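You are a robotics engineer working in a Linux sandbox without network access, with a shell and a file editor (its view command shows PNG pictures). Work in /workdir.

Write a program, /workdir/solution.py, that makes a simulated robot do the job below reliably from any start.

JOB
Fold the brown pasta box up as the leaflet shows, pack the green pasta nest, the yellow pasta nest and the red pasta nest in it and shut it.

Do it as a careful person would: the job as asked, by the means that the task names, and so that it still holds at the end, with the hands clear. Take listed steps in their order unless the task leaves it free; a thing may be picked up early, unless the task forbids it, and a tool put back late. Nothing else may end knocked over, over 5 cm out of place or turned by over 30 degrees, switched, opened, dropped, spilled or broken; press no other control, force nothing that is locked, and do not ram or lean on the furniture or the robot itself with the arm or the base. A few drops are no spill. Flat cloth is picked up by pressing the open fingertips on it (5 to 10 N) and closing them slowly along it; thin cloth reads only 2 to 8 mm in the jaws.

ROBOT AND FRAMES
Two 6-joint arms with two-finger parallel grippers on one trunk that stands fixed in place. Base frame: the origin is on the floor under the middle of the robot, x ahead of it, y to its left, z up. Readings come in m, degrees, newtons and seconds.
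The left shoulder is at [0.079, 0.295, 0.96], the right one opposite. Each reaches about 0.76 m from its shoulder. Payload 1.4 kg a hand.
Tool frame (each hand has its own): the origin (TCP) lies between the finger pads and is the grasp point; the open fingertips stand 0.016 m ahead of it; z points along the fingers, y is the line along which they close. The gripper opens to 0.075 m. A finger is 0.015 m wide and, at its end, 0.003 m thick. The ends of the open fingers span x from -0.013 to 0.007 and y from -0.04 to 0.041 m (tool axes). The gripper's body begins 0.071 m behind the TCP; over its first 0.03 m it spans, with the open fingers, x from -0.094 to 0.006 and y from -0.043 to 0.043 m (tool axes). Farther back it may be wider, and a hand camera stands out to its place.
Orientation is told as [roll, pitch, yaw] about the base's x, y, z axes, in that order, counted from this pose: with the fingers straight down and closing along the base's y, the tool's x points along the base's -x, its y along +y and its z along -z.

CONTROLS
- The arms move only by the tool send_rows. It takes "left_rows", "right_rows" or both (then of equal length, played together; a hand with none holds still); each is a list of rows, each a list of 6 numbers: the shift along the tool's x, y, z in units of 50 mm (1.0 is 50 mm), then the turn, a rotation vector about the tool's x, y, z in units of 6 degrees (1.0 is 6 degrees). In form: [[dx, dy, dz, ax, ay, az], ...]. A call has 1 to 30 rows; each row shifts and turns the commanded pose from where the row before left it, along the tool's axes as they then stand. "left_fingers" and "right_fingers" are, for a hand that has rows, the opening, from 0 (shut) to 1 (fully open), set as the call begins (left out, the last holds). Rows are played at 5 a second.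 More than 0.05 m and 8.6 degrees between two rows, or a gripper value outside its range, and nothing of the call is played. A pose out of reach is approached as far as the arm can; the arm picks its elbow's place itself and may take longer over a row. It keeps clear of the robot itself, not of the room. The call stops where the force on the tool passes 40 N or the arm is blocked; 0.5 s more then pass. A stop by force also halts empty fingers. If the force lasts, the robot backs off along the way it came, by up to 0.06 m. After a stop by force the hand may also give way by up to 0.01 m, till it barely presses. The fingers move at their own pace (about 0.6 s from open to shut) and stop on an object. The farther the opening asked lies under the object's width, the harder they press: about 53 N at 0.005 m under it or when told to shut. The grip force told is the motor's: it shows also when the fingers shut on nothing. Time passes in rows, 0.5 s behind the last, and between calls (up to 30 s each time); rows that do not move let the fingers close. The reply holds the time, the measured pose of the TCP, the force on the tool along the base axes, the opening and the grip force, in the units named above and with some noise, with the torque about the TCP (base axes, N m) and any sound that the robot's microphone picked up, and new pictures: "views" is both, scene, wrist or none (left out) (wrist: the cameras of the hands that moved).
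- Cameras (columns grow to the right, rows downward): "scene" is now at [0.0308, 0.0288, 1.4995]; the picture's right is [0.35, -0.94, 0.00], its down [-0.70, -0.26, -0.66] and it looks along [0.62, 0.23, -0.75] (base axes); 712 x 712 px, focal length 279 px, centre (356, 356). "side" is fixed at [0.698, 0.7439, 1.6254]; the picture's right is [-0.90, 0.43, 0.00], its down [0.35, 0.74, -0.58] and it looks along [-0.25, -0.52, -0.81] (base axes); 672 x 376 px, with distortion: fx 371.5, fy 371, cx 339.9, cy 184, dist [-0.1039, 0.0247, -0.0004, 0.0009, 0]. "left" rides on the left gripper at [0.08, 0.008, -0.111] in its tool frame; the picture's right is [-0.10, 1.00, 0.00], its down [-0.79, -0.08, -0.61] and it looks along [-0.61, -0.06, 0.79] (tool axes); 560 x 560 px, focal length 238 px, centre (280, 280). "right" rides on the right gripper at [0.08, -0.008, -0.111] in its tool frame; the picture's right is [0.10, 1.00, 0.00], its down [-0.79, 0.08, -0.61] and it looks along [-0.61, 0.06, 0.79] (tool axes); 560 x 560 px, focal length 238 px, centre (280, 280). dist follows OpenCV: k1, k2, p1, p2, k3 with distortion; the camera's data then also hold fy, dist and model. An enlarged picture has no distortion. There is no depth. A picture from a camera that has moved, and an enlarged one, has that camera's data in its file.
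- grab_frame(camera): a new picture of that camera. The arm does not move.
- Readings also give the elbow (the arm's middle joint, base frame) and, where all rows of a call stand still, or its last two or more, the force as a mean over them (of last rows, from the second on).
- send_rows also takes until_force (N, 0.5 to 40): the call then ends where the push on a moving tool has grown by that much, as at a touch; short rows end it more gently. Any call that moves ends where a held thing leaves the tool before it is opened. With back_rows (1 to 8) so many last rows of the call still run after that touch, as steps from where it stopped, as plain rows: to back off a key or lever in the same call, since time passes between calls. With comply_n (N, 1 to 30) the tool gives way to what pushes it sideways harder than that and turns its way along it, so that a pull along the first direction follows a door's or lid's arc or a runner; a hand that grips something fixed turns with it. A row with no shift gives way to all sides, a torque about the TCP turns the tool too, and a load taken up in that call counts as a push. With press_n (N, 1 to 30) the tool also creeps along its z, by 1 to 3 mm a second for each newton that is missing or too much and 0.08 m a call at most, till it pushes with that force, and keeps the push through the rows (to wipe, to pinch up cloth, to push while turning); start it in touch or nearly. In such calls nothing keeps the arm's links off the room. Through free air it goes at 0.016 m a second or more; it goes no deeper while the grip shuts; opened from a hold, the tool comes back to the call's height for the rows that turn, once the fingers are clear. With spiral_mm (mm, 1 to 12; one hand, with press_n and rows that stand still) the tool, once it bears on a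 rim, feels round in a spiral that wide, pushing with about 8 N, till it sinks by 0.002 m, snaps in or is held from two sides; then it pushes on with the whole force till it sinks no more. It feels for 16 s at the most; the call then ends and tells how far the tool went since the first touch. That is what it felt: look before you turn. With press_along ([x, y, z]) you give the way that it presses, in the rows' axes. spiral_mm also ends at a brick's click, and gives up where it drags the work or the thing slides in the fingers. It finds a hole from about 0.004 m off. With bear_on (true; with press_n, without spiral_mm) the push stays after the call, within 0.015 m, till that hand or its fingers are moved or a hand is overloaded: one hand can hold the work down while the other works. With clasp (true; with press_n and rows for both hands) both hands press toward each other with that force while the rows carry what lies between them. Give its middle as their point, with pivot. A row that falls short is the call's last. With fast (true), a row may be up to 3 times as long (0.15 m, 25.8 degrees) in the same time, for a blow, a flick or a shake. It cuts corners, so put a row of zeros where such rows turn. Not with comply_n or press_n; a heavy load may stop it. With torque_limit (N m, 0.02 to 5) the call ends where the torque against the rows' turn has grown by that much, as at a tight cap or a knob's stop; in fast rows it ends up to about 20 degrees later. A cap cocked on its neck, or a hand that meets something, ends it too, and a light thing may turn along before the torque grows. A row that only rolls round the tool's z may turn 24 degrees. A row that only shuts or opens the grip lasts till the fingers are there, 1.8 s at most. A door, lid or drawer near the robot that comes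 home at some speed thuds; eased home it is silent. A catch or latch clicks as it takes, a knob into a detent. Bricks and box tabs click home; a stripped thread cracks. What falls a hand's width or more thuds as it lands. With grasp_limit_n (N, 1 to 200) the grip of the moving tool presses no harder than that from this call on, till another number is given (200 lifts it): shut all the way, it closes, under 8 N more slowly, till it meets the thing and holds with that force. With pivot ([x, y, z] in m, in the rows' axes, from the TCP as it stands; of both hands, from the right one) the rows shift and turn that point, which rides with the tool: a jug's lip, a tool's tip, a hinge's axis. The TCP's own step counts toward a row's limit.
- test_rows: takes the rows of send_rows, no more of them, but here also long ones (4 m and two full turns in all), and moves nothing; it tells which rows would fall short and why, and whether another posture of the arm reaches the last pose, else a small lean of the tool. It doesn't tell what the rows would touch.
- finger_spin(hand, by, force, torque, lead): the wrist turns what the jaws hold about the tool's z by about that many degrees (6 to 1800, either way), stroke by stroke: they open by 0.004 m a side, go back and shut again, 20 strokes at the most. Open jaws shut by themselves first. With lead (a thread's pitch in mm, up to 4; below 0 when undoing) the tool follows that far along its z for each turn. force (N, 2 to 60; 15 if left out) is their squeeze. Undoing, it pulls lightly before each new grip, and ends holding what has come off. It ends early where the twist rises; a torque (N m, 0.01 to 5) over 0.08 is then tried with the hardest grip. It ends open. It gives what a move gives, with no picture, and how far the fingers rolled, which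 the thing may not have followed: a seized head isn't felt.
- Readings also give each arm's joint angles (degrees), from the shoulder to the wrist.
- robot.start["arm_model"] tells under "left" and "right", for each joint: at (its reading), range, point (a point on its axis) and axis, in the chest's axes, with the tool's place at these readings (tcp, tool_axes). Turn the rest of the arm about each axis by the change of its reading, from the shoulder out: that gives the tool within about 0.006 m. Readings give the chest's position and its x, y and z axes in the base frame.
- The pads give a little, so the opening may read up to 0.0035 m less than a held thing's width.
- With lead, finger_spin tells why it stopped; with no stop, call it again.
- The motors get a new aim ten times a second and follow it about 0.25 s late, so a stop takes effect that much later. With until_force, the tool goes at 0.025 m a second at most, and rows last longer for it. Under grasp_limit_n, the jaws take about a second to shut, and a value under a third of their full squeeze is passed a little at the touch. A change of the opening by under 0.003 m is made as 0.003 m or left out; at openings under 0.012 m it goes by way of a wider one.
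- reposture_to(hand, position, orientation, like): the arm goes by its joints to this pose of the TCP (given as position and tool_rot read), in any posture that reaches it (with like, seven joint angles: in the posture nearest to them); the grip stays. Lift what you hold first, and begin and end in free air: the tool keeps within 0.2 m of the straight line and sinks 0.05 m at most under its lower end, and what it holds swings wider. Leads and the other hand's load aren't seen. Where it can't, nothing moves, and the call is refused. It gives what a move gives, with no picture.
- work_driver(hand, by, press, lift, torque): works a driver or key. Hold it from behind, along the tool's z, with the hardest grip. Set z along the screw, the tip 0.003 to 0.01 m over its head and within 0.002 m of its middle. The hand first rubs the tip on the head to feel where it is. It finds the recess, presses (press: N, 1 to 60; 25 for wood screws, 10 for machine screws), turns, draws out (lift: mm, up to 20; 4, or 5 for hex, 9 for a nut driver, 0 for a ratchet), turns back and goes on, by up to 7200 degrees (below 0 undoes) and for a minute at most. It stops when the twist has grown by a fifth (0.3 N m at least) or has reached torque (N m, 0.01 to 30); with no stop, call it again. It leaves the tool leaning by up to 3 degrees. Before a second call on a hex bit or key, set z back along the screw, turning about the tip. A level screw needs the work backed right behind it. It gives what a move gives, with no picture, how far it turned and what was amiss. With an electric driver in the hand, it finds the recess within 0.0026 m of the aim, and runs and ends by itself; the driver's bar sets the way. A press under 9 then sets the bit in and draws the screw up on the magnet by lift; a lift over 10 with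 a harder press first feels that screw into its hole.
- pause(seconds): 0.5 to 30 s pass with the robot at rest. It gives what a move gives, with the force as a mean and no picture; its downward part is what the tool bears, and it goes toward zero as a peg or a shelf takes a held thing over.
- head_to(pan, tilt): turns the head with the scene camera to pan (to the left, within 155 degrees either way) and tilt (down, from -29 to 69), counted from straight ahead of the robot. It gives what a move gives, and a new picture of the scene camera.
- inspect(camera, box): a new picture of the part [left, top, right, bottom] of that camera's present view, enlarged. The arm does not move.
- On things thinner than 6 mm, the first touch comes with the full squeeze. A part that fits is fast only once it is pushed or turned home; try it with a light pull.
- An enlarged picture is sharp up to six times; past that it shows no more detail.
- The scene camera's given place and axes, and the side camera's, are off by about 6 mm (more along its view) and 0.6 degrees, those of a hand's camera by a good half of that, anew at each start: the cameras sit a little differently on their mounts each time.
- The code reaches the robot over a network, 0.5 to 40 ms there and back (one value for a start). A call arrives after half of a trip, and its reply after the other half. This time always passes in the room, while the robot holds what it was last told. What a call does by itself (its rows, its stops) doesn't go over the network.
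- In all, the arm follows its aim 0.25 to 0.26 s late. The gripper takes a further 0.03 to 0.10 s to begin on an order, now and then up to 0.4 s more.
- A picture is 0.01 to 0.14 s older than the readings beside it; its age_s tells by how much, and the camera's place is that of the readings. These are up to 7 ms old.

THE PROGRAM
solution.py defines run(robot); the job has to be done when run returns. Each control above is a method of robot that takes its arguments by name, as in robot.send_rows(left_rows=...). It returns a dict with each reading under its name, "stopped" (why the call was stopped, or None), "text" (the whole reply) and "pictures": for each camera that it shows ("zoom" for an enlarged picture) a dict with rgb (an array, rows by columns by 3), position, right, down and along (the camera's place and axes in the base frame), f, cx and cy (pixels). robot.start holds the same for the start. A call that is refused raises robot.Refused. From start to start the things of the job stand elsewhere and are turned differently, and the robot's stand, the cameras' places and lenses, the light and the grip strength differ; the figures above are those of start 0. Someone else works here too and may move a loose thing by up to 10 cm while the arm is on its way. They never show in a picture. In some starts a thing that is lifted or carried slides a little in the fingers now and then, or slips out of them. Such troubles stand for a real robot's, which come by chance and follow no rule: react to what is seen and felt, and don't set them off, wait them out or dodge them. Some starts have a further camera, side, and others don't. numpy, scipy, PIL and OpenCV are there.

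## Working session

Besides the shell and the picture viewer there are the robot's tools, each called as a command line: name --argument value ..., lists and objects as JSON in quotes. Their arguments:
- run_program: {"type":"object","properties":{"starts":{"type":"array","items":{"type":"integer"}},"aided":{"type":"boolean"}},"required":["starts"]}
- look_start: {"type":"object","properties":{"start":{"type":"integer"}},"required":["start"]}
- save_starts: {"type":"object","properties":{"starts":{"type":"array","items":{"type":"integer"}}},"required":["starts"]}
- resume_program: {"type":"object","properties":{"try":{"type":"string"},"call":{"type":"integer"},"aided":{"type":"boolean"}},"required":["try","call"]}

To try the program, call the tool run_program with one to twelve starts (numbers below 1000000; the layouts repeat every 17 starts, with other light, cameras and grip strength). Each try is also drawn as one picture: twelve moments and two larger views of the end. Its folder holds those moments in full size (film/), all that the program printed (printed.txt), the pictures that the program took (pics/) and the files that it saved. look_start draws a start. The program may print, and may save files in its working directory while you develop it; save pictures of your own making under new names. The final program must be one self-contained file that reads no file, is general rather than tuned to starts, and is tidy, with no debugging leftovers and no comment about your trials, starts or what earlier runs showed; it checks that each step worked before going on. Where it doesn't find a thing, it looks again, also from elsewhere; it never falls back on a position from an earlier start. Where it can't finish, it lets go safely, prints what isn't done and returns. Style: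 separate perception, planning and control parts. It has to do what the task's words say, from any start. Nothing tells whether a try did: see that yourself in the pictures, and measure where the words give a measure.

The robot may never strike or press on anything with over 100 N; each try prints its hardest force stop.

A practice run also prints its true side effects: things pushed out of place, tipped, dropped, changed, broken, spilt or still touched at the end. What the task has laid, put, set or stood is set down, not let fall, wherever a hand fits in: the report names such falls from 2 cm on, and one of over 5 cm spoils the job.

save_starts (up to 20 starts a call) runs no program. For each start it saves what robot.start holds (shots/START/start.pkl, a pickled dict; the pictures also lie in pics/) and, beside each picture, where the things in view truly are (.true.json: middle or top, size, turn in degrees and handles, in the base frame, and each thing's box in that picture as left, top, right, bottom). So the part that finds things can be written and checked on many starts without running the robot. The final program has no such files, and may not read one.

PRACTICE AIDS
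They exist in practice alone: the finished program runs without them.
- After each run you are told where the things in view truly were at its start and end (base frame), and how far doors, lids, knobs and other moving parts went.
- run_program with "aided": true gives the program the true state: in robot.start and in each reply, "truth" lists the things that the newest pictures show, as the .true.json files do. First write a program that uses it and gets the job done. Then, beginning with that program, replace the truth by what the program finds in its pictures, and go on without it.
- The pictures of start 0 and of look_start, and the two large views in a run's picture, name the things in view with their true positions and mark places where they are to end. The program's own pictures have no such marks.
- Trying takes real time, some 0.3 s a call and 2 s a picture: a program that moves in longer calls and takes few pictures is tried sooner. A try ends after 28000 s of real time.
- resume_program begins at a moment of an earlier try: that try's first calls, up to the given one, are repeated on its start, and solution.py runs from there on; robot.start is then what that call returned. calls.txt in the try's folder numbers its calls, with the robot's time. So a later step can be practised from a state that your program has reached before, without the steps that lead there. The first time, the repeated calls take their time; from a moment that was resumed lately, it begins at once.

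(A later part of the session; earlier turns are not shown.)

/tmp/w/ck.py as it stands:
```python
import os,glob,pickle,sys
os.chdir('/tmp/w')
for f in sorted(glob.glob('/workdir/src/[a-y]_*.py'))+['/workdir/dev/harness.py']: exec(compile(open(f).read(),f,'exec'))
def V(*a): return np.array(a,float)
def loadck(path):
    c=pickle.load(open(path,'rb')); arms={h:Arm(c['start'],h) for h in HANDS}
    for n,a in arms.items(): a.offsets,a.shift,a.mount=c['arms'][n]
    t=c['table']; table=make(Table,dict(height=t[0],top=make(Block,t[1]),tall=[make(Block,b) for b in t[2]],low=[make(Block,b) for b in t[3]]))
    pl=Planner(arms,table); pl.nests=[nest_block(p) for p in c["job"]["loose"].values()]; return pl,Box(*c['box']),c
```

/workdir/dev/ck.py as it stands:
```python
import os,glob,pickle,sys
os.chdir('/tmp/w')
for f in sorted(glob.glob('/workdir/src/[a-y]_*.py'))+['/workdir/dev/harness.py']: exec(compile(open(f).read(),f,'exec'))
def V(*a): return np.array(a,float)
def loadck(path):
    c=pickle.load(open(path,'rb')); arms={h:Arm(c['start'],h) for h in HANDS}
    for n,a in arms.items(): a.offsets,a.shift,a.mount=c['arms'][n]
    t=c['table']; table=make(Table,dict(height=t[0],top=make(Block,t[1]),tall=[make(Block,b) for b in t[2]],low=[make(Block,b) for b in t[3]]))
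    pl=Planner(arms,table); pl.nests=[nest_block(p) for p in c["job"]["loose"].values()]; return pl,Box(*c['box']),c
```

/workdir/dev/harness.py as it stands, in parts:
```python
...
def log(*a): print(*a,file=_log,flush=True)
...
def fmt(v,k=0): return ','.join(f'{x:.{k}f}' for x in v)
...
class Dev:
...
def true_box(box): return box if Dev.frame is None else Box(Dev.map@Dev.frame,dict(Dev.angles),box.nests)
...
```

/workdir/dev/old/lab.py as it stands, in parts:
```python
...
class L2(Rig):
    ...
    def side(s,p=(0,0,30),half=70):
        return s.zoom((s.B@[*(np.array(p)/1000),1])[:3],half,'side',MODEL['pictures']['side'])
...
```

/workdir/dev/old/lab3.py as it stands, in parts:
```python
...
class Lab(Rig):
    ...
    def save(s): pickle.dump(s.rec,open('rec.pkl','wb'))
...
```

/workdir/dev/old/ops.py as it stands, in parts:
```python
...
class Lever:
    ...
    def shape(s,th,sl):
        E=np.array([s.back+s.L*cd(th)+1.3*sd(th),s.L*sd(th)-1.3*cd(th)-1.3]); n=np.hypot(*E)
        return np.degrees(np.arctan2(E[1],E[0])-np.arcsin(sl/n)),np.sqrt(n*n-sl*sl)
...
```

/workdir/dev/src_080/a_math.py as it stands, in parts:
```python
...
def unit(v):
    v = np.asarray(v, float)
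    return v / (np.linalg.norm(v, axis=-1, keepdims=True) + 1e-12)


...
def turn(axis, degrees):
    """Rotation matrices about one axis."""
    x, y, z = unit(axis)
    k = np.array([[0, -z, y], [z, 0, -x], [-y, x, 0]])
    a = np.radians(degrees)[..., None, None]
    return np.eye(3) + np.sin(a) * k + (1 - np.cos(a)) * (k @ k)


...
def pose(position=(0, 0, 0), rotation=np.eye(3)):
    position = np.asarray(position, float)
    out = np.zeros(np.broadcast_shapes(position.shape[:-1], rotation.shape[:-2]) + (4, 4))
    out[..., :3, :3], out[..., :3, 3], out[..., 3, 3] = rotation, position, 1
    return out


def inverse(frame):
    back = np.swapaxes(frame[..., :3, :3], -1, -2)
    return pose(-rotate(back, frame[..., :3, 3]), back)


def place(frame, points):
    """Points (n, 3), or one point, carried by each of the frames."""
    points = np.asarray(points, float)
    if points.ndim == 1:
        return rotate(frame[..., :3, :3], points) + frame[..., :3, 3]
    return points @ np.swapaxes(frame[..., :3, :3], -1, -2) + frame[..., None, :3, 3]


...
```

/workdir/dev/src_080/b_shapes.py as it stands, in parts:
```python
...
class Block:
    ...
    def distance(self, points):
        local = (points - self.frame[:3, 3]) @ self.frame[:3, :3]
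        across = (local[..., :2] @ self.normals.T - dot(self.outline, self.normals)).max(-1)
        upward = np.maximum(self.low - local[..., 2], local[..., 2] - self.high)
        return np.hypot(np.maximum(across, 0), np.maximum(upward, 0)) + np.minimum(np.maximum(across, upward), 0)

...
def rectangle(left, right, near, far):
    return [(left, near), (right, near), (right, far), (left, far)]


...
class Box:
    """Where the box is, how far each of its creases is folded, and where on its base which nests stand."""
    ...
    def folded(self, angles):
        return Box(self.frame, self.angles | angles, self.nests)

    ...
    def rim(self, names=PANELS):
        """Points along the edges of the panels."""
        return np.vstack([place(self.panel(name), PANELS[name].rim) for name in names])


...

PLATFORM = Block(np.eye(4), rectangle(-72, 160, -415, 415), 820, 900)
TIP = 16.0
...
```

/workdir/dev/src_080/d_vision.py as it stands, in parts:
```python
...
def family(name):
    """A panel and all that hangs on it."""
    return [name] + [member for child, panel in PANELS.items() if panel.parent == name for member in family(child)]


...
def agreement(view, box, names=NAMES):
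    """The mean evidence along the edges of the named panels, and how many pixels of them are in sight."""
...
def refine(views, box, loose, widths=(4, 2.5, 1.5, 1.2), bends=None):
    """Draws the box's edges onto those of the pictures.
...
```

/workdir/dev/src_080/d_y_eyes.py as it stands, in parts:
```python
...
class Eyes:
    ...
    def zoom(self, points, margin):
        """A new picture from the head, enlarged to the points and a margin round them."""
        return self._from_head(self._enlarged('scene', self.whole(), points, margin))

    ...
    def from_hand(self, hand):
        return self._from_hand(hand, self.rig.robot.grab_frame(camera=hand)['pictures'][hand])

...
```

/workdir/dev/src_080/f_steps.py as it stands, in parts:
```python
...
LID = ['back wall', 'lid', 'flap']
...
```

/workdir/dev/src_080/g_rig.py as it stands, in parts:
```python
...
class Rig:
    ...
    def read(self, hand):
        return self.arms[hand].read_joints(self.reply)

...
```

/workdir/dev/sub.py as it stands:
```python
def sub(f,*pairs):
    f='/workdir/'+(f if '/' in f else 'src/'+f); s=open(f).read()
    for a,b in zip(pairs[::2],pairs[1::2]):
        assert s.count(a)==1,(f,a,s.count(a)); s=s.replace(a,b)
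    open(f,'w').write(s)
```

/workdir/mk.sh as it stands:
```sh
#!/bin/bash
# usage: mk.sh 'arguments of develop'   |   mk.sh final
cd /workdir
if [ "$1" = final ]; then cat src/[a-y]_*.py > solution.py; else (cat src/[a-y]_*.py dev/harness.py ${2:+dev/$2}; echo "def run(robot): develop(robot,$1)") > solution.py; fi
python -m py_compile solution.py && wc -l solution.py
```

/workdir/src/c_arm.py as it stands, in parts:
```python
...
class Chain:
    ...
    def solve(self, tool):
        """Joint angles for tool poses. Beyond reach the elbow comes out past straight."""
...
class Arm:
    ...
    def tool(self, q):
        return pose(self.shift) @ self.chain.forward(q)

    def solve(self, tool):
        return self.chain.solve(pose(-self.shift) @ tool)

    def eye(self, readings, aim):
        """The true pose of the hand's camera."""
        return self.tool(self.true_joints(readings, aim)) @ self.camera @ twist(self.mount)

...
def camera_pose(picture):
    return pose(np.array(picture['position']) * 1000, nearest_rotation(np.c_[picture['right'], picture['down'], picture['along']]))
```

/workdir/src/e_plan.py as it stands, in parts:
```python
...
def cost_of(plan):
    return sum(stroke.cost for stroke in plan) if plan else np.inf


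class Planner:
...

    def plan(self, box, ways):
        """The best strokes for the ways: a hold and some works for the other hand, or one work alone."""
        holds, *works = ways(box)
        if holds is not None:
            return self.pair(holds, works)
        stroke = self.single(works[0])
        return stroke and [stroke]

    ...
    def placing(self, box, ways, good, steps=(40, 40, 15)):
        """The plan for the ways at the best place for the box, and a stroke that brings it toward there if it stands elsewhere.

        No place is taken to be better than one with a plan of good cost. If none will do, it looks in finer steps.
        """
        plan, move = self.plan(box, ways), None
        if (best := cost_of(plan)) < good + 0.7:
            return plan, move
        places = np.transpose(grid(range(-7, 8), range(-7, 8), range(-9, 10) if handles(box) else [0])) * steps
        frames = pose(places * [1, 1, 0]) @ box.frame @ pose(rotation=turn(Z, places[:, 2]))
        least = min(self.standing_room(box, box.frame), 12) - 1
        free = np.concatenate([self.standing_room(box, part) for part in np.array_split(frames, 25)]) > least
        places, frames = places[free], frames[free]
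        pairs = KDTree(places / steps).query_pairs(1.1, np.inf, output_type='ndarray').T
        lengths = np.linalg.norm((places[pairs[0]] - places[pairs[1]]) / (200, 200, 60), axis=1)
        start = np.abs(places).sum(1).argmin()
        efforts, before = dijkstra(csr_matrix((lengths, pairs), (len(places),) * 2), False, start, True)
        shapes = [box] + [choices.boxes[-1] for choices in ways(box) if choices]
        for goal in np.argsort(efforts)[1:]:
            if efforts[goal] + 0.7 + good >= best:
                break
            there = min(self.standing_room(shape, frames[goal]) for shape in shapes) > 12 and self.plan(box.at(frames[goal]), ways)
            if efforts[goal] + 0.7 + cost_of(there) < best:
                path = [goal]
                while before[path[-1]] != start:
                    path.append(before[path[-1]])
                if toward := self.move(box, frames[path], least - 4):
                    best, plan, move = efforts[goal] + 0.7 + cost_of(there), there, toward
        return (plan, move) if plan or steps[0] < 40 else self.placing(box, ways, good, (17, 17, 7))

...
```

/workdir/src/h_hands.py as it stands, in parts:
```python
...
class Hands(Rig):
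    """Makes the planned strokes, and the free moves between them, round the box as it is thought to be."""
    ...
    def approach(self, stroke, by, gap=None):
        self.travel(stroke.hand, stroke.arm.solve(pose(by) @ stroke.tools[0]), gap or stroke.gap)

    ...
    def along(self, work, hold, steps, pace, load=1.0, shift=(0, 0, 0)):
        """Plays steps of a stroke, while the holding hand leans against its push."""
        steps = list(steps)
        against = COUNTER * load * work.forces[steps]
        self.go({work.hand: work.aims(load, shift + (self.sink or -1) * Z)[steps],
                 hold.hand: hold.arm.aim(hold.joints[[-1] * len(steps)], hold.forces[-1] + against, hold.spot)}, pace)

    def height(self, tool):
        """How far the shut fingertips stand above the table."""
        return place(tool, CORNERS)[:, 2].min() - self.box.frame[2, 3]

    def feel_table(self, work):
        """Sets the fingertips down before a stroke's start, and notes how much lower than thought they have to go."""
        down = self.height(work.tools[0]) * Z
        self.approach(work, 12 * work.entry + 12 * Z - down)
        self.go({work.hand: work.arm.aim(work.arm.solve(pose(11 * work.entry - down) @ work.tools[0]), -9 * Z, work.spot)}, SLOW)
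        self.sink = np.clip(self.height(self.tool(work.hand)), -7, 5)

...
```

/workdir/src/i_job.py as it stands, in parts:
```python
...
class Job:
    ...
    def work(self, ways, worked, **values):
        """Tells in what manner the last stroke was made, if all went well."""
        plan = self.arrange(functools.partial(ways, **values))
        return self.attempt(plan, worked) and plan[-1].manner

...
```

View /tmp/a.png

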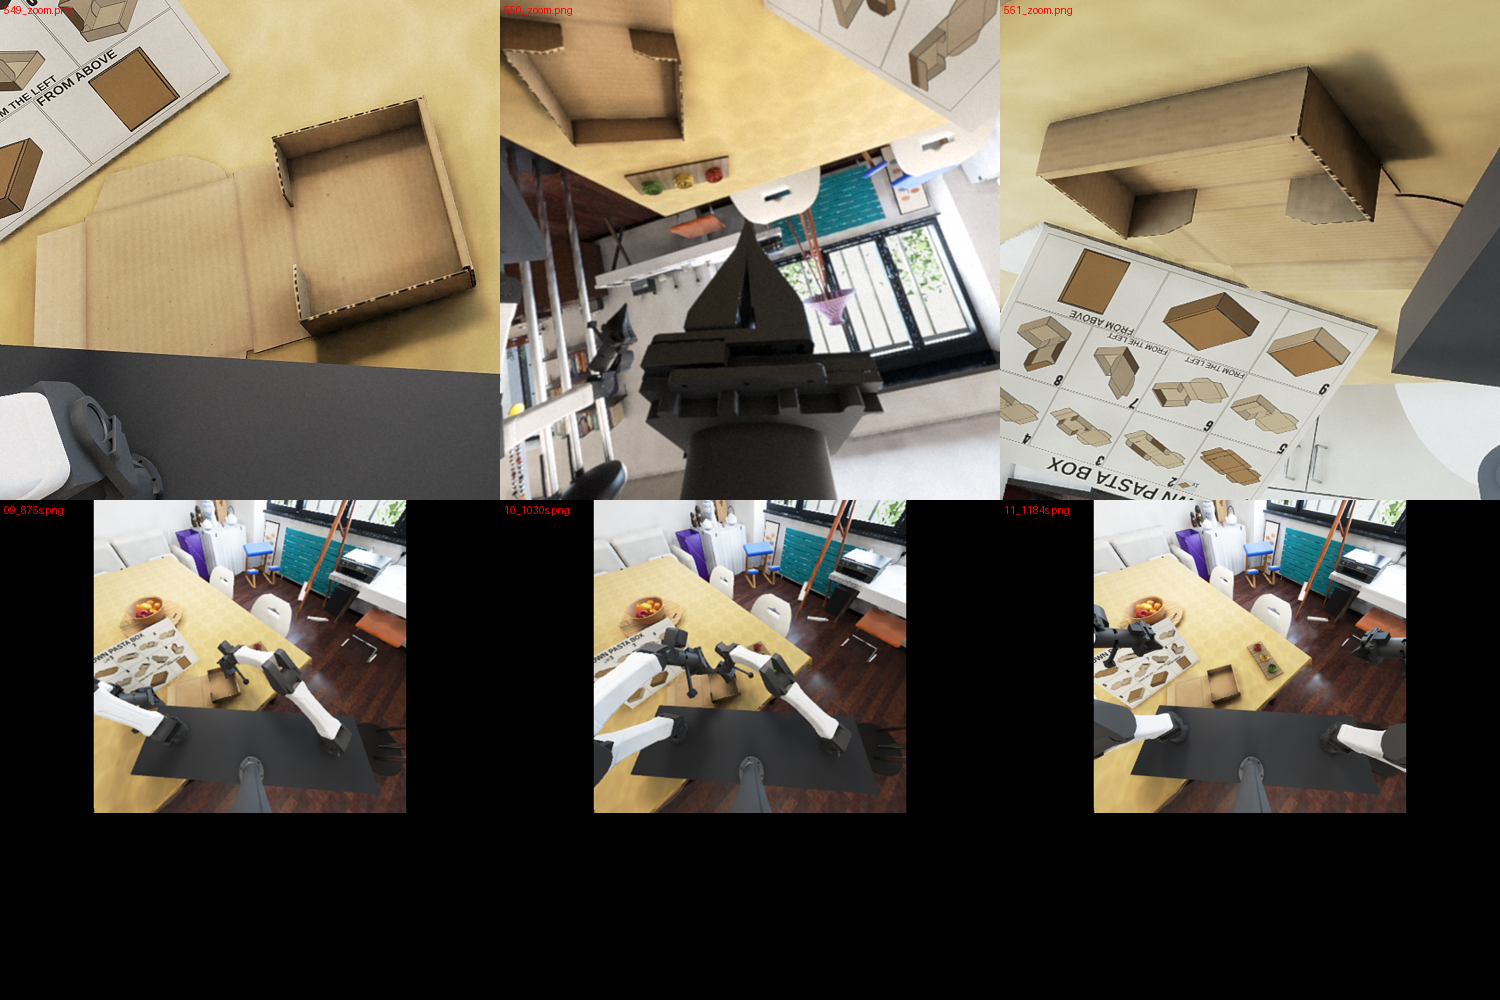

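```bash
cd /workdir && cat > dev/miss.py <<'EOF'
import glob,re,collections,sys
tot=collections.Counter(); miss=collections.defaultdict(list)
for d in sorted(sum((glob.glob(f'/workdir/runs/{r}_*') for r in sys.argv[1:]),[])):
    try: ls=open(d+'/log.txt').read().split('\n')
    except OSError: continue
    step=plan=prev=None; mishap=''
    for l in ls:
        if l.startswith('=='): step=l.split(' t=')[0][3:]
        elif l.startswith('  PLAN'): plan='+'.join(re.findall(r'(\w+):[lr]',l)); mishap=''
        elif 'MISHAP' in l: mishap=l.strip()[7:30]
        elif l.startswith('  LOOK') and plan:
            a={k:int(v) for k,v in re.findall(r'(\w+)=(-?\d+)',l.split(': ')[-1].split('stale')[0])} if ': ' in l else {}
            if plan not in('lug','slide','carry'):
                tot[step,plan]+=1
                if prev is not None and max([abs(a.get(k,0)-prev.get(k,0)) for k in {*a,*prev}] or [0])<5 or mishap: miss[step,plan].append(d.split('/')[-1][1:].replace('_start',':')+('!' if mishap else ''))
            prev=a
for k in sorted(tot,key=lambda k:int(k[0].split()[0])):
    if miss[k]: print(k,len(miss[k]),'/',tot[k],' '.join(miss[k]))
EOF
python dev/miss.py 070 071 073 079 082; sed -n 23,60p src/f_steps.py; for d in runs/082_start11[457] runs/079_* runs/073_*; do sed -n '/== 8/,/== 9/p' $d/log.txt | grep -A7 "^     push" | grep "^     \. [0-9]* [lr] -\?[0-9]*,\(30\|29\|31\)[0-9],\(.\|..\) .* | \|B=" | head -2 | sed 's/| [lr] [^|]*||/||/' | cut -c8-100 | tr '\n' ' '; echo; done
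```

```text
('6 the right back ear', 'hold+set') 5 / 24 71:14 73:31 79:53 79:67 82:116
('7 the front wall', 'hold+squeeze') 1 / 6 79:67!
('8 the back wall', 'hold+nudge') 1 / 34 70:6!
('8 the back wall', 'hold+push') 16 / 47 71:14 71:14 71:14 71:14 71:14 71:14 71:14 71:14 82:116 82:116 82:116 82:116 82:116 82:116 82:116 82:116
('9 the left wing', 'hold+nudge+push+set') 1 / 31 73:8!
('16 shutting the lid', 'shut+hold+hold') 5 / 34 70:13! 73:26! 73:31! 73:31! 73:31!
def bent(box, names, rows):
    return [box.folded(dict(zip(names, row))) for row in np.reshape(rows, (len(rows), -1))]


def edge_points(name, spread):
    panel = PANELS[name]
    edge = panel.crease + panel.outward * panel.length
    return [(*(edge + panel.axis * along)[:2], abs(along) / 120) for along in (-spread, 0, spread)]


def stiff_crease_strokes(box, name, top, depth):
    """The strokes that fold a side or a wing to top."""
    now, lever, points, touched = box.angles[name], PANELS[name].length - 1, edge_points(name, 22), family(name)
    strokes = []
    if now < 10:
        angles = np.array([0, 0, 4, 8, 13, 18, 24, 30])
        lifts = np.r_[-6, (40 + 9 * angles[1:]) / lever]
        strokes.append(pushing(bent(box, [name], angles), name, points, 0, lifts, 17, NUDGE_LEANS, touched).meant('nudge', {name: 11}))
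    if now < 33:
        angles = np.r_[max(now, 9), np.linspace(max(now, 9), 76, 7)]
        lifts = np.interp(angles - angles[0], [0, 19, 53, 67], [0, 390, 390, 280]) / lever
        inward = np.r_[0, np.interp(angles[1:], [10, 50, 76], [9.5, 6.5, 4])]
        strokes.append(pushing(bent(box, [name], angles), name, points, 5.5, lifts, inward, BREAK_LEANS, touched).meant('push', {name: 42}))
    angles = np.linspace(max(now, 42) - 7, top, 8)
    lifts = np.interp(angles - angles[0], [15, 55, 105], [0, 130, 200]) / (lever - depth)
    last = pushing(bent(box, [name], angles), name, points, depth, lifts, 0, SET_LEANS, touched)
    return strokes + [last.meant('set', {name: max(now, KEPT * top - 2)})]


def weak_crease_strokes(box, name, points, top):
    """A nudge for the wall top or the flap, and a push that folds it to top, by the far edge of what hangs on it."""
    touched, now = family(name), max(box.angles[name], 11)
    nudge = pushing(bent(box, [name], [0, 0, 4, 9, 17, 27, 38, 49]), touched[-1], points, 0, [-6, 1, 1.2, 1.6, 2.5, 3.6, 4.5, 4.8],
                    [14, 14, 14, 14, 14, 13, 11, 9], NUDGE_LEANS, touched)
    push = pushing(bent(box, [name], np.r_[now, np.linspace(now, top, 7)]), touched[-1], points, 7, [0, 0, 2, 4, 4.5, 4, 3, 2.5],
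                   [0, 4, 4, 3, 2, 0, 0, 0], BREAK_LEANS, touched)
    return nudge.meant('nudge', {name: 18}), push.meant('push', {name: 52})

339 l 32,305,7 F0,0,-0 R3 ||  342 l 32,-4,199 F1,-4,-4 R6 || B=91 D=24 P=27 @451,35,30 
327 l 26,306,9 F0,1,0 R3 ||  329 l 30,-2,202 F1,-3,-3 R4 || B=91 D=22 P=26 @444,159,26 
382 l -6,308,3 F1,-0,0 R7 ||  385 l -2,-1,199 F1,-4,-5 R2 || B=91 D=23 P=26 
323 l 3,306,9 F0,0,-1 R1 || @410,189,30 326 l 0,-5,197 F-0,-2,-3 R5 || B=91 D=24 P=30 
358 l 28,305,10 F-0,1,0 R2 ||  361 l 31,-5,197 F0,-3,-3 R3 || B=91 D=24 P=30 @451,55,31 
398 l 1,309,8 F1,-1,-3 R5 ||  401 l -1,-5,198 F0,-2,-2 R7 || B=91 D=23 P=29 @440,91,0 
374 l -5,307,8 F1,-0,-0 R6 ||  377 l -2,-4,200 F1,-3,-4 R4 || B=91 D=22 P=31 
330 l -2,308,6 F-0,2,4 R4 ||  333 l -3,-3,198 F0,0,1 R5 || B=91 D=23 P=25 @428,218,28 
358 l -1,307,11 F1,-1,-3 R1 || F=89 361 l -0,-5,199 F1,-2,-2 R3 || F=90 B=90 D=23 P=32 
357 l -5,307,4 F0,0,1 R6 ||  360 l -1,-4,198 F0,-2,-1 R5 || F=89 B=91 D=24 P=26 
401 l 0,308,9 F1,-1,0 R4 ||  404 l -3,-7,199 F0,1,1 R6 || B=90 D=23 P=30 @444,137,29 
391 l 27,305,9 F0,1,3 R2 || lb=93 394 l 28,-6,197 F-0,0,1 R7 || B=91 D=24 P=29 @459,34,32 
367 l 30,309,8 F-0,-2,-2 R2 ||  369 l 30,4,200 F-1,-10,-9 R14 || B=89 D=24 P=20 
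420 l 25,310,9 F1,-5,-6 R2 ||  423 l 27,-2,197 F1,-3,-3 R6 || B=90 D=23 P=29 @451,122,34 
332 l -29,306,9 F0,0,1 R2 ||  335 l -33,-5,197 F0,-2,-2 R3 || B=90 D=24 P=32 
356 l 2,305,14 F-0,-1,-2 R2 ||  358 l -2,-7,194 F0,-1,-0 R6 || B=91 D=24 P=36 
359 l -1,308,5 F1,-1,-1 R4 ||  362 l 0,-4,199 F1,-1,-1 R5 || B=90 D=23 P=26 
332 l 29,306,10 F3,-4,-6 R2 ||  335 l 30,-6,196 F0,-1,-1 R2 || B=91 D=24 P=32 
316 l -1,307,8 F0,-0,-0 R3 ||  319 l -2,-5,199 F-0,-1,-1 R5 || B=90 D=23 P=29 
```

```bash
cd /workdir && grep -v '^     \.' runs/071_start14/log.txt | sed -n '/== 8/,$p' | cut -c1-150 | head -14; sed -n '376p' runs/082_start116/calls.txt; cat > dev/xb.py <<'EOF'
def _push(self, work, hold, dwell=0):
    count = len(work.tools); j=Dev.job
    def peek(tag):
        v=j.eyes.from_hand(work.hand); b=true_box(self.box)
        f=refine([v], b, (12,12,12,1.5,1.5,2), (14,9,6,4,2.5,1.5))[0]
        tip=place(self.tool(work.hand),work.spot)
        log('   peek',tag,Dev.calls,'tip by readings',fmt(place(inverse(b.frame),tip)),'by camera',fmt(place(inverse(f.frame),tip)),f'q={agreement(v,f)[0]:.2f}','joints',fmt(np.degrees(self.read(work.hand))))
        j.eyes.zoom(tip[None],50)
    if self.sink is None and self.height(work.tools[0]) < 7:
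        self.feel_table(work); peek('table')
    self.approach(work, 12 * work.entry + ((self.sink or -1) + 3) * Z)
    self.along(work, hold, [0], 6, 0, 6 * work.entry); peek('lead')
    self.along(work, hold, [0], 6); peek('seat')
    for i in range(1,4): self.along(work, hold, [i], 7)
    self.along(work, hold, range(4,count), 7)
    steps = np.arange(count - 2, count // 3 - 1, -1)
    self.along(work, hold, steps, 14, 0, np.linspace(12, 0, count)[:, None] * work.entry)
Hands._push=_push
def once(j): j.work(back_ways,[tuple(LID[:2])],manner='push')
EOF
./mk.sh 'truth=False,resume="/workdir/runs/082_start116/ck/376.pkl",only=[],extra=once' xb.py
```

```text
== 8 the back wall t=674
  PLAN lug:l0.0 z(0,0,-100)x(-0,10,0) 475,176 60
     lug
    check 0.33/0.36
  LOOK #321 t=693 q=0.41 l5/0.33 r14/0.45 @476,176,61 err 1.0,-0.2,-0.2 [] cpu 1: L=89 R=89 lf=89 rf=89 lb=91 rb=91 F=89 T=81 I=99 stale lf rf F I
  PLAN hold:r0.9 z(56,31,-77)x(-8,4,-5) nudge:l0.7 z(-0,24,-97)x(-10,-0,-0)
    check 0.42/0.41
     nudge
  LOOK #335 t=724 q=0.39 l5/0.34 r15/0.43 @477,177,61 err 1.0,-0.2,0.7 [] cpu 2: L=89 R=89 lf=89 rf=89 lb=91 rb=91 F=89 T=81 I=99 P=23 stale lf rf F I
  PLAN lug:l0.0 z(0,0,-100)x(0,10,0) 357,257 46
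     lug
    check 0.38/0.39
  LOOK #346 t=746 q=0.35 l6/0.36 r15/0.39 @359,257,46 err -0.0,0.7,-0.2 [] cpu 1: L=89 R=89 lf=89 rf=90 lb=90 rb=91 F=89 T=81 I=98 P=24 stale lf F P l
  PLAN hold:r1.0 z(62,16,-77)x(-7,-2,-6) push:l0.6 z(-0,-50,-87)x(-10,-0,0)
376 814.8 s inspect
2630 solution.py
```

resume_program --try "082_start116" --call 376 --aided true

```text
start 116: the program ran to its end; ended at 862 s after 25 calls; force stops 0; side effects: none; picture: runs/083_start116/film.png
truly, at the start (base frame, m): brown pasta box middle [0.286, 0.175, 0.751], turned 45.0 degrees; green pasta nest middle [0.429, -0.101, 0.771], turned -59.0 degrees; brown pasta box inside top [0.285, 0.176, 0.753], turned 45.0 degrees; yellow pasta nest middle [0.506, -0.055, 0.771], turned -9.0 degrees; red pasta nest middle [0.583, -0.008, 0.771], turned 41.0 degrees; brown pasta box left front ear middle [0.277, 0.021, 0.751], turned to -0.0 degrees (shut 90.0, open 0.0); brown pasta box inner wall middle [0.396, 0.065, 0.751], turned to 0.0 degrees (shut 90.0, open 0.0); pasta board middle [0.506, -0.055, 0.754], turned -59.0 degrees; brown pasta box front wall middle [0.357, 0.104, 0.751], turned to -0.0 degrees (shut 90.0, open 0.0); brown pasta box wall top middle [0.377, 0.084, 0.751], turned to -0.0 degrees (shut 90.0, open 0.0); brown pasta box left side middle [0.204, 0.093, 0.751], turned to 0.0 degrees (shut 90.0, open 0.0); brown pasta box back wall middle [0.215, 0.246, 0.751], turned to -0.0 degrees (shut 90.0, open 0.0); brown pasta box right side middle [0.368, 0.257, 0.751], turned to 0.0 degrees (shut 90.0, open 0.0); brown pasta box right front ear middle [0.44, 0.184, 0.751], turned to -0.0 degrees (shut 90.0, open 0.0); brown pasta box left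 back ear middle [0.134, 0.164, 0.751], turned to 0.0 degrees (shut 90.0, open 0.0); brown pasta box right back ear middle [0.297, 0.327, 0.751], turned to 0.0 degrees (shut 90.0, open 0.0)
truly, at the end (base frame, m): brown pasta box middle [0.321, 0.178, 0.752], turned 21.0 degrees; green pasta nest middle [0.429, -0.101, 0.771], turned -59.0 degrees; brown pasta box inside top [0.32, 0.18, 0.753], turned 21.0 degrees; yellow pasta nest middle [0.506, -0.055, 0.771], turned -9.0 degrees; red pasta nest middle [0.583, -0.008, 0.771], turned 41.0 degrees; box leaflet middle [0.381, 0.572, 0.883], turned -40.0 degrees; brown pasta box right back ear middle [0.355, 0.269, 0.775], turned to 89.9 degrees (shut 90.0, open 0.0); brown pasta box right lid wing middle [0.35, 0.402, 0.752], turned to 0.5 degrees (shut 90.0, open 0.0); brown pasta box lid middle [0.252, 0.362, 0.752], turned to -0.0 degrees (shut 90.0, open 0.0); brown pasta box lid flap middle [0.221, 0.445, 0.76], turned to 26.4 degrees (shut 90.0, open 0.0); brown pasta box back wall middle [0.286, 0.273, 0.752], turned to 0.0 degrees (shut 90.0, open 0.0); brown pasta box left back ear middle [0.235, 0.224, 0.776], turned to 90.6 degrees (shut 90.0, open 0.0); brown pasta box right side middle [0.406, 0.21, 0.776], turned to 91.1 degrees (shut 90.0, open 0.0); brown pasta box left lid wing middle [0.152, 0.328, 0.752], turned to 0.1 degrees (shut 90.0, open 0.0); brown pasta box wall top middle [0.347, 0.11, 0.8], turned to 81.7 degrees (shut 90.0, open 0.0); brown pasta box left side middle [0.235, 0.146, 0.776], turned to 88.9 degrees (shut 90.0, open 0.0)
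truly, parts that move: brown pasta box left front ear turns from 90 (shut) to 0 (open) degrees: -0 at the start, -2.4 to 136.9 on the way, 89.6 at the end; brown pasta box inner wall turns from 90 (shut) to 0 (open) degrees: 0 at the start, -1.5 to 109.7 on the way, 97.3 at the end; brown pasta box front wall turns from 90 (shut) to 0 (open) degrees: -0 at the start, -0 to 94.3 on the way, 89.5 at the end; brown pasta box wall top turns from 90 (shut) to 0 (open) degrees: -0 at the start, -0 to 102.7 on the way, 81.7 at the end; brown pasta box left side turns from 90 (shut) to 0 (open) degrees: 0 at the start, 0 to 135.6 on the way, 88.9 at the end; brown pasta box back wall turns from 90 (shut) to 0 (open) degrees: -0 at the start, -0.1 to 3.2 on the way, 0 at the end; brown pasta box right side turns from 90 (shut) to 0 (open) degrees: 0 at the start, 0 to 136 on the way, 91.1 at the end; brown pasta box right front ear turns from 90 (shut) to 0 (open) degrees: -0 at the start, -3.1 to 134.8 on the way, 89.6 at the end
```

```bash
cd /workdir && cut -c1-200 runs/083_start116/log.txt; python - <<'EOF'
from PIL import Image, ImageDraw
import glob,os
fs=sorted(glob.glob('runs/083_start116/pics/*.png'),key=lambda p:int(os.path.basename(p).split('_')[0]))
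print([os.path.basename(f) for f in fs])
fs=fs[-9:-3]
out=Image.new('RGB',(1500,1000))
for i,n in enumerate(fs):
    im=Image.open(n).convert('RGB').resize((500,500))
    ImageDraw.Draw(im).text((4,4),os.path.basename(n),fill=(255,0,0))
    out.paste(im,(500*(i//2),500*(i%2)))
out.save('/tmp/a.png')
EOF
```

```text
  PLAN hold:r0.9 z(17,46,-87)x(-9,-3,-3) push:l1.5 z(21,-49,-85)x(-10,-1,-2)
    check 0.32/0.39
     . 379 r 25,-25,3 F1,-1,-17 R24 || L=89 R=91 lf=90 rf=90 lb=91 rb=90 F=89 T=82 I=97 P=26 @317,175,20
     . 381 l -24,318,3 F-0,-4,-15 R17 || 
   peek table 382 tip by readings -24,318,3 by camera -31,337,21 q=0.14 joints -69,28,129,36,63,-50
     . 385 l -28,307,11 F0,0,0 R4 | r 25,-25,3 F1,-1,-17 R25 || 
   peek lead 386 tip by readings -28,307,11 by camera -27,309,12 q=0.15 joints -68,27,130,38,62,-49
     . 388 l -29,302,11 F0,-4,-2 R6 | r 27,-23,4 F1,1,-18 R24 || 
   peek seat 389 tip by readings -29,302,11 by camera -38,315,29 q=0.14 joints -67,26,132,37,62,-48
     . 391 l -28,296,39 F0,-1,5 R5 | r 26,-24,3 F1,0,-17 R25 || B=3 D=4 P=32
     . 392 l -29,279,83 F1,-0,0 R2 | r 27,-24,3 F2,0,-18 R24 || P=26
     . 393 l -28,254,127 F0,2,4 R2 | r 26,-24,3 F2,-0,-18 R24 || 
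     . 395 l -32,-7,201 F0,1,1 R4 | r 26,-24,2 F2,-1,-17 R25 || 
     . 396 l -27,262,129 F-0,-1,-4 R4 | r 27,-23,4 F2,-1,-18 R25 || 
     . 397 r 27,-26,9 F0,-2,3 R2 || F=90
  LOOK #401 t=861 q=0.40 l7/0.34 r13/0.19 @317,175,20 err -0.4,0.1,-0.4 [] cpu 2: L=89 R=91 lf=89 rf=89 lb=91 rb=90 F=89 T=82 I=99 P=26 stale lf rf F I
DONE t=861 cpu=6 mem=358
['426_zoom.png', '428_zoom.png', '433_left.png', '434_zoom.png', '437_left.png', '438_zoom.png', '440_left.png', '441_zoom.png', '450_zoom.png', '451_zoom.png', '452_zoom.png']
```

View /tmp/a.png

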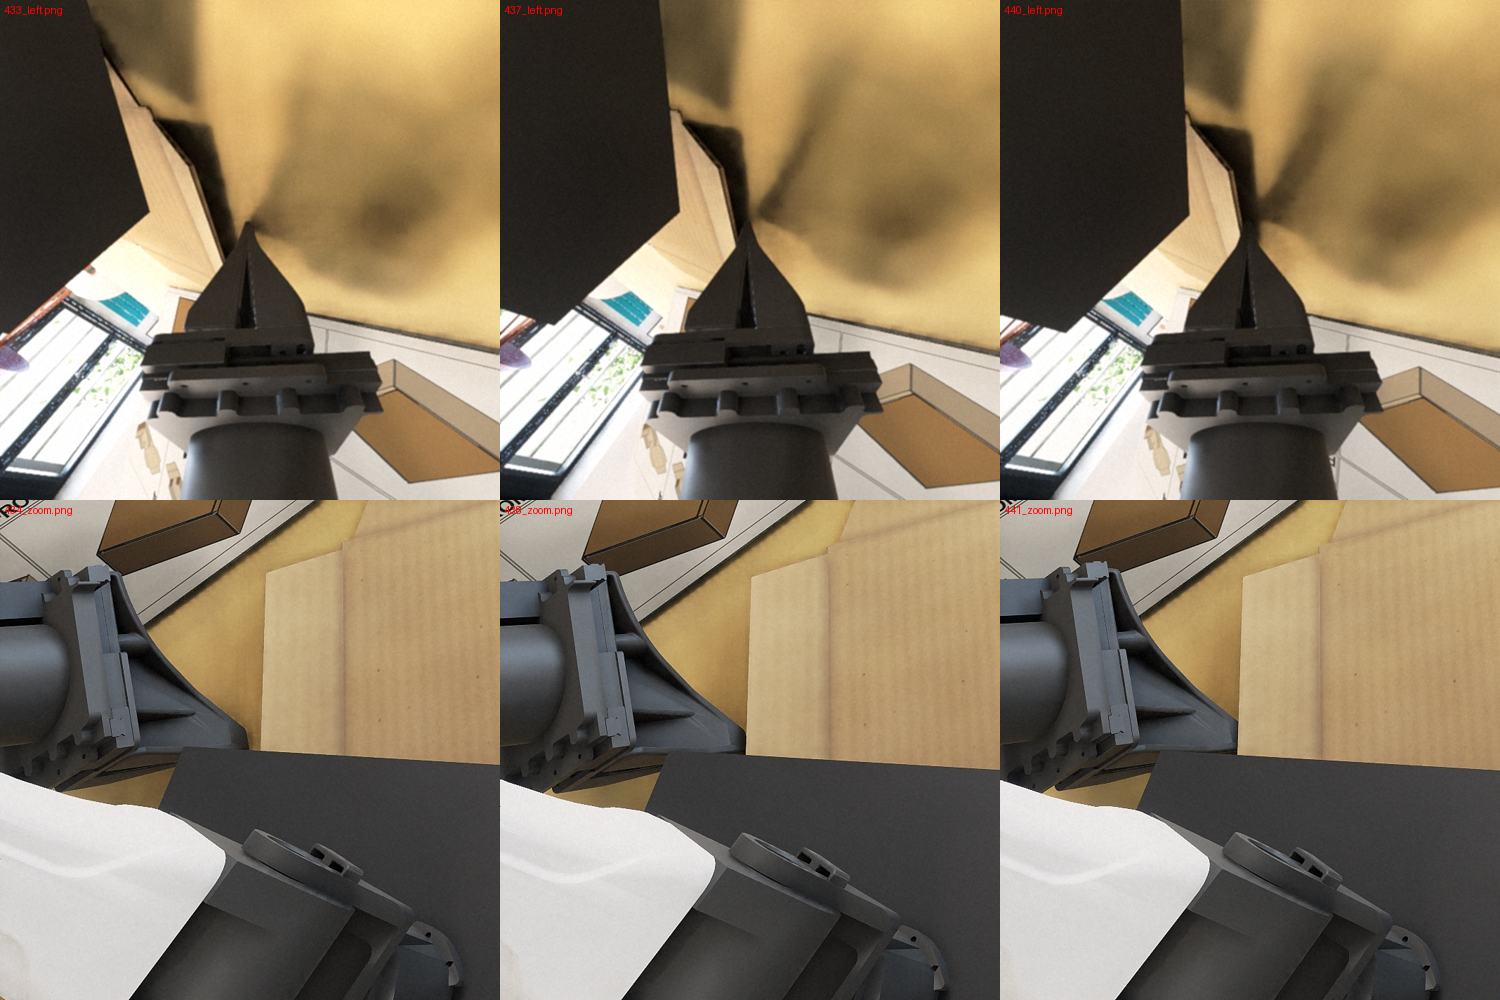

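```bash
cd /workdir && cat > dev/x83.py <<'EOF'
exec(open('/workdir/dev/ck.py').read())
import json,re
pl,box,c=loadck('/workdir/runs/082_start116/ck/376.pkl')
for n,px in (('433',(149,211)),('437',(179,211)),('440',(189,215))):
    p=json.load(open(f'/workdir/runs/083_start116/pics/{n}_left.json')); T=camera_pose(p)
    ray=T[:3,:3]@V((px[0]*1.12-280)/p['f'],(px[1]*1.12-280)/p['f'],1); o=T[:3,3]
    print(n,o,[ (o+ray*(y-o[1])/ray[1]).round() for y in (415,400)], (o+ray*(160-o[0])/ray[0]).round())
for d in sorted(sum((glob.glob(f'/workdir/runs/{r}_*') for r in ('070','071','073','079','082')),[])):
    try: t=open(d+'/log.txt').read().split('== 8')[1].split('== 9')[0]
    except Exception: continue
    ls=[l for l in t.split('\n') if l.startswith(('  LOOK','  PLAN'))]
    for i,l in enumerate(ls):
        if 'push:' in l and i and i+1<len(ls):
            x,y,a=map(float,re.search(r'@(\d+),(-?\d+),(-?\d+)',ls[i-1]).groups()); r=Box(pose((x,y,750),turn(Z,a))).rim(family('back wall'))
            print(d[-12:],(x,y,a),'min x',r[np.abs(r[:,1])<415][:,0].min().round(),re.findall(r'[BDP]=\d+',ls[i-1]),'>',re.findall(r'[BDP]=\d+',ls[i+1])); break
EOF
python dev/x83.py | sort -k7,7n | head -24; sed -n '/LOOK #346/,/LOOK #37/p' runs/071_start14/log.txt | cut -c1-150 | head -12
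```

```text
437 [ 67.8 484.8 851. ] [array([184., 415., 777.]), array([209., 400., 761.])] [160. 430. 792.]
/071_start14 (359.0, 257.0, 46.0) min x 93.0 ['P=24'] > ['P=24']
082_start116 (317.0, 175.0, 20.0) min x 114.0 ['P=26'] > ['P=26']
/073_start34 (405.0, 187.0, 31.0) min x 169.0 ['P=31'] > ['B=39', 'D=7', 'P=31']
s/070_start7 (434.0, 187.0, 43.0) min x 173.0 ['P=27'] > ['B=39', 'D=6', 'P=27']
s/071_start0 (407.0, 133.0, 30.0) min x 174.0 ['P=26'] > ['B=40', 'D=9']
/071_start16 (408.0, 183.0, 30.0) min x 175.0 ['P=20'] > ['B=39', 'D=6', 'P=21']
/079_start51 (411.0, 188.0, 30.0) min x 178.0 ['P=26'] > ['B=40', 'D=7', 'P=26']
/070_start13 (408.0, 205.0, 28.0) min x 180.0 ['P=20'] > ['B=38', 'D=7', 'P=22']
/070_start16 (411.0, 186.0, 29.0) min x 181.0 ['P=20'] > ['B=39', 'D=6', 'P=21']
/070_start10 (439.0, 186.0, 40.0) min x 183.0 ['P=21'] > ['B=39', 'D=6', 'P=22']
/073_start26 (422.0, 27.0, 31.0) min x 186.0 ['P=26'] > ['B=38', 'D=7', 'P=26']
/073_start33 (414.0, 180.0, 26.0) min x 192.0 ['P=28'] > ['B=40', 'D=7', 'P=29']
/079_start58 (427.0, 218.0, 29.0) min x 197.0 ['P=21'] > ['B=39', 'D=7', 'P=22']
s/073_start5 (404.0, 68.0, 19.0) min x 204.0 ['P=27'] > ['B=39', 'D=7', 'P=27']
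/073_start31 (451.0, 121.0, 34.0) min x 208.0 ['P=25'] > ['B=39', 'D=6', 'P=25']
/079_start67 (444.0, 137.0, 30.0) min x 211.0 ['P=25'] > ['B=39', 'D=7', 'P=26']
s/070_start6 (484.0, 127.0, 47.0) min x 211.0 ['P=37'] > ['B=37', 'D=4', 'P=37']
/071_start12 (453.0, 26.0, 33.0) min x 212.0 ['P=27'] > ['B=40', 'D=7', 'P=27']
s/070_start2 (453.0, 57.0, 33.0) min x 212.0 ['P=20'] > ['B=39', 'D=7', 'P=22']
/079_start53 (451.0, 54.0, 31.0) min x 215.0 ['P=26'] > ['B=40', 'D=7', 'P=26']
s/073_start1 (458.0, 33.0, 33.0) min x 217.0 ['P=25'] > ['B=39', 'D=7', 'P=25']
082_start114 (451.0, 34.0, 30.0) min x 218.0 ['P=22'] > ['B=40', 'D=7', 'P=23']
082_start115 (443.0, 160.0, 27.0) min x 218.0 ['P=21'] > ['B=38', 'D=6', 'P=22']
  LOOK #346 t=746 q=0.35 l6/0.36 r15/0.39 @359,257,46 err -0.0,0.7,-0.2 [] cpu 1: L=89 R=89 lf=89 rf=90 lb=90 rb=91 F=89 T=81 I=98 P=24 stale lf F P l
  PLAN hold:r1.0 z(62,16,-77)x(-7,-2,-6) push:l0.6 z(-0,-50,-87)x(-10,-0,0)
    check 0.33/0.35
     . 349 r -29,-26,4 F-0,-1,-15 R28 || @359,258,46
     push
     . 351 l 2,316,5 F-2,-4,-17 R20 || @360,258,46
     . 353 l -2,307,13 F-0,-1,-2 R3 | r -29,-25,4 F-0,-1,-15 R28 || 
     . 356 l -4,-7,201 F1,2,3 R1 | r -29,-24,5 F-1,-1,-15 R28 || 
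     . 357 l -2,261,131 F-0,0,-1 R3 | r -27,-24,5 F0,-1,-15 R28 || P=24
     . 358 r -33,-27,9 F-2,-1,4 R7 || 
  LOOK #362 t=789 q=0.35 l7/0.33 r16/0.25 @360,258,46 err 0.2,0.3,-0.2 [] cpu 3: L=89 R=89 lf=89 rf=90 lb=90 rb=91 F=89 T=81 I=98 P=24 stale lf F P lw
  PLAN hold:r1.4 z(35,34,-87)x(-9,1,-3) push:l1.1 z(-0,-50,-87)x(-10,-0,0)
```

```bash
cd /workdir && python dev/x83.py | head -3; python - <<'EOF'
from PIL import Image, ImageDraw
out=Image.new('RGB',(1500,750))
for i,n in enumerate(['runs/082_start116/pics/551_zoom.png','runs/083_start116/pics/433_left.png']):
    im=Image.open(n).convert('RGB'); print(im.size); im=im.point(lambda v:int(255*(v/255)**0.5)).resize((750,750)); out.paste(im,(750*i,0))
out.save('/tmp/a.png')
EOF
```

```text
433 [ 66.8 495.  842.1] [array([179., 415., 780.]), array([200., 400., 768.])] [160. 429. 790.]
437 [ 67.8 484.8 851. ] [array([184., 415., 777.]), array([209., 400., 761.])] [160. 430. 792.]
440 [ 69.1 478.6 851.3] [array([188., 415., 774.]), array([216., 400., 756.])] [160. 430. 792.]
(560, 560)
(560, 560)
```

View /tmp/a.png

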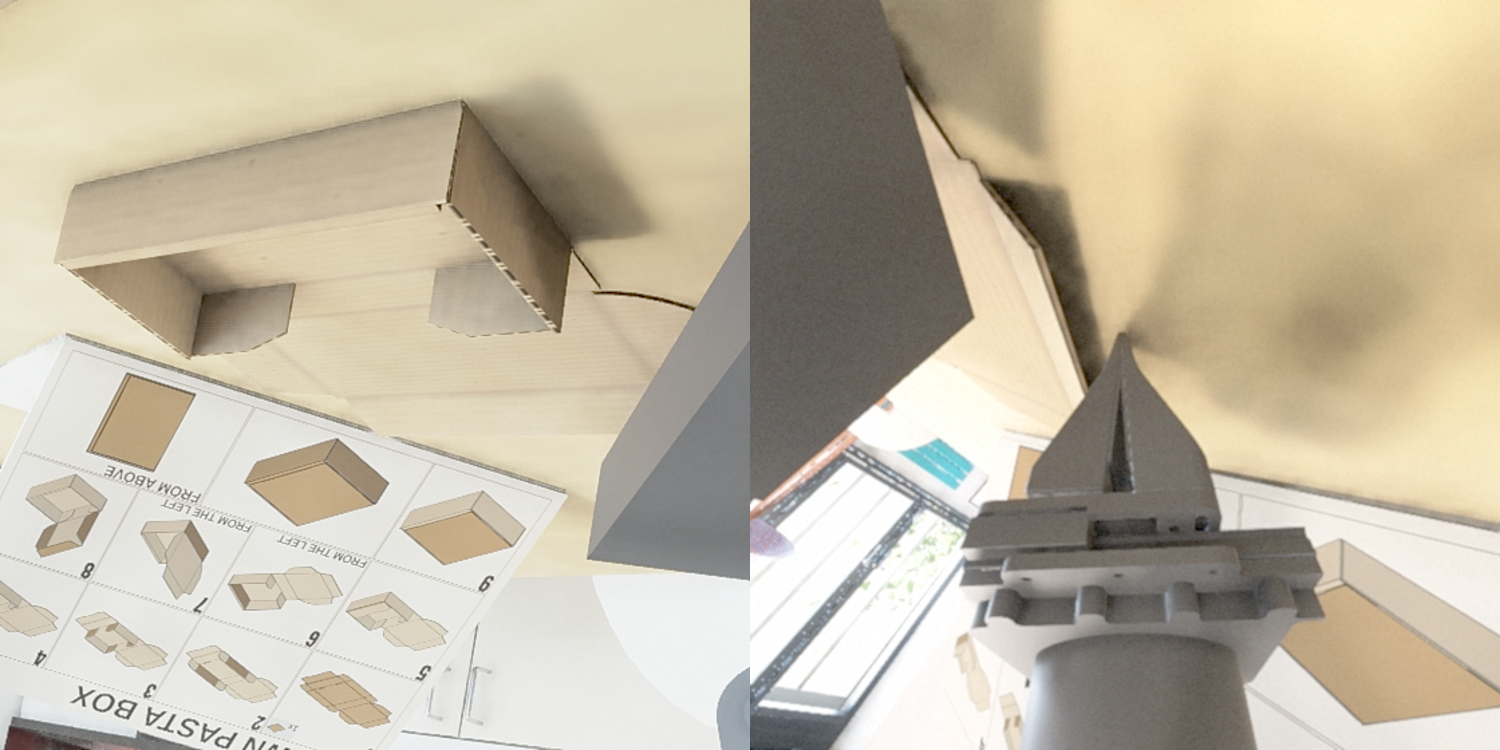

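```bash
cd /workdir && cat > dev/x83b.py <<'EOF'
exec(open('/workdir/dev/ck.py').read())
import json
pl,box,c=loadck('/workdir/runs/082_start116/ck/496.pkl')
tr={t['call']:t for t in pickle.load(open('/workdir/runs/083_start116/trace.pkl','rb'))}
rays=[]
for n,call,px in (('433',381,(149,211)),('437',385,(179,211)),('440',388,(189,215))):
    p=json.load(open(f'/workdir/runs/083_start116/pics/{n}_left.json')); T=pl.arms['left'].eye(*tr[call]['left'][:2])
    rays.append((T[:3,3],unit(T[:3,:3]@V((px[0]*1.12-280)/p['f'],(px[1]*1.12-280)/p['f'],1))))
    o,r=rays[-1]; print(n,o,(o+r*(415-o[1])/r[1]).round(),(o+r*(160-o[0])/r[0]).round())
looks=pickle.load(open('/workdir/runs/082_start116/looks.pkl','rb')); side=looks[-1][-1][-1]; print(side[0],side[3],side[4])
T=side[2]@c['skews']['right']; f,cen=side[3],np.array(side[4])
for px in ((601,465),(588,557)):
    r=unit(T[:3,:3]@np.r_[(np.array(px)*560/750-cen)/f,1]); o=T[:3,3]; print(o,(o+r*(415-o[1])/r[1]).round(),(o+r*(160-o[0])/r[0]).round())
    if px[1]==465:
        R=rays+[(o,r)]; A=sum(np.eye(3)-np.outer(d,d) for _,d in R); b=sum((np.eye(3)-np.outer(d,d))@o for o,d in R); print('corner',np.linalg.solve(A,b))
print('table',pl.table.height)
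EOF
python dev/x83b.py
```

```text
433 [ 72.  488.1 838.1] [179. 415. 781.] [160. 428. 791.]
437 [ 72.8 478.6 845.5] [183. 415. 777.] [160. 428. 791.]
440 [ 73.7 473.1 845.8] [188. 415. 774.] [160. 429. 791.]
right 818.9 [-330.3  370.5]
[ 247.1 -480.5 1095.1] [156. 415. 797.] [160. 380. 809.]
corner [155.8 430.5 793.3]
[ 247.1 -480.5 1095.1] [156. 415. 857.] [160. 375. 868.]
table 746.2961636316401
```

```bash
cd /workdir && dev/dall.sh > /tmp/dall_before.txt; for n in $(seq 0 16); do cp /tmp/dry$n.txt /tmp/dryB$n.txt; done; python - <<'EOF'
exec(open('/workdir/dev/sub.py').read())
sub('b_shapes.py','rectangle(-72, 160, -415, 415), 820, 900)','rectangle(-72, 160, -430, 430), 790, 900)')
sub('e_plan.py',
'''    def plan(self, box, ways):
        """The best strokes for the ways: a hold and some works for the other hand, or one work alone."""
        holds, *works = ways(box)
''',
'''    def swings_free(self, box, works):
        """Whether the panels keep off the platform and the tall things while they are folded."""
        now, swept = box.rim(), np.vstack([shape.rim() for work in works for shape in set(work.boxes)])
        return all(block.distance(swept).min() > min(block.distance(now).min() - 8, 8) for block in [PLATFORM] + self.table.tall)

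    def plan(self, box, ways):
        """The best strokes for the ways: a hold and some works for the other hand, or one work alone."""
        holds, *works = ways(box)
        if not self.swings_free(box, works):
            return None
''',
'''        No place is taken to be better than one with a plan of good cost. If none will do, it looks in finer steps.
''',
'''        No place is taken to be better than one with a plan of good cost, unless it has failed there again and again.
        If none will do, it looks in finer steps.
''',
'''        if (best := cost_of(plan)) < good + 0.7:''',
'''        if (best := cost_of(plan) + 3 * (self.failures > 2)) < good + 0.7:''')
EOF
echo started
```

```text
started
```

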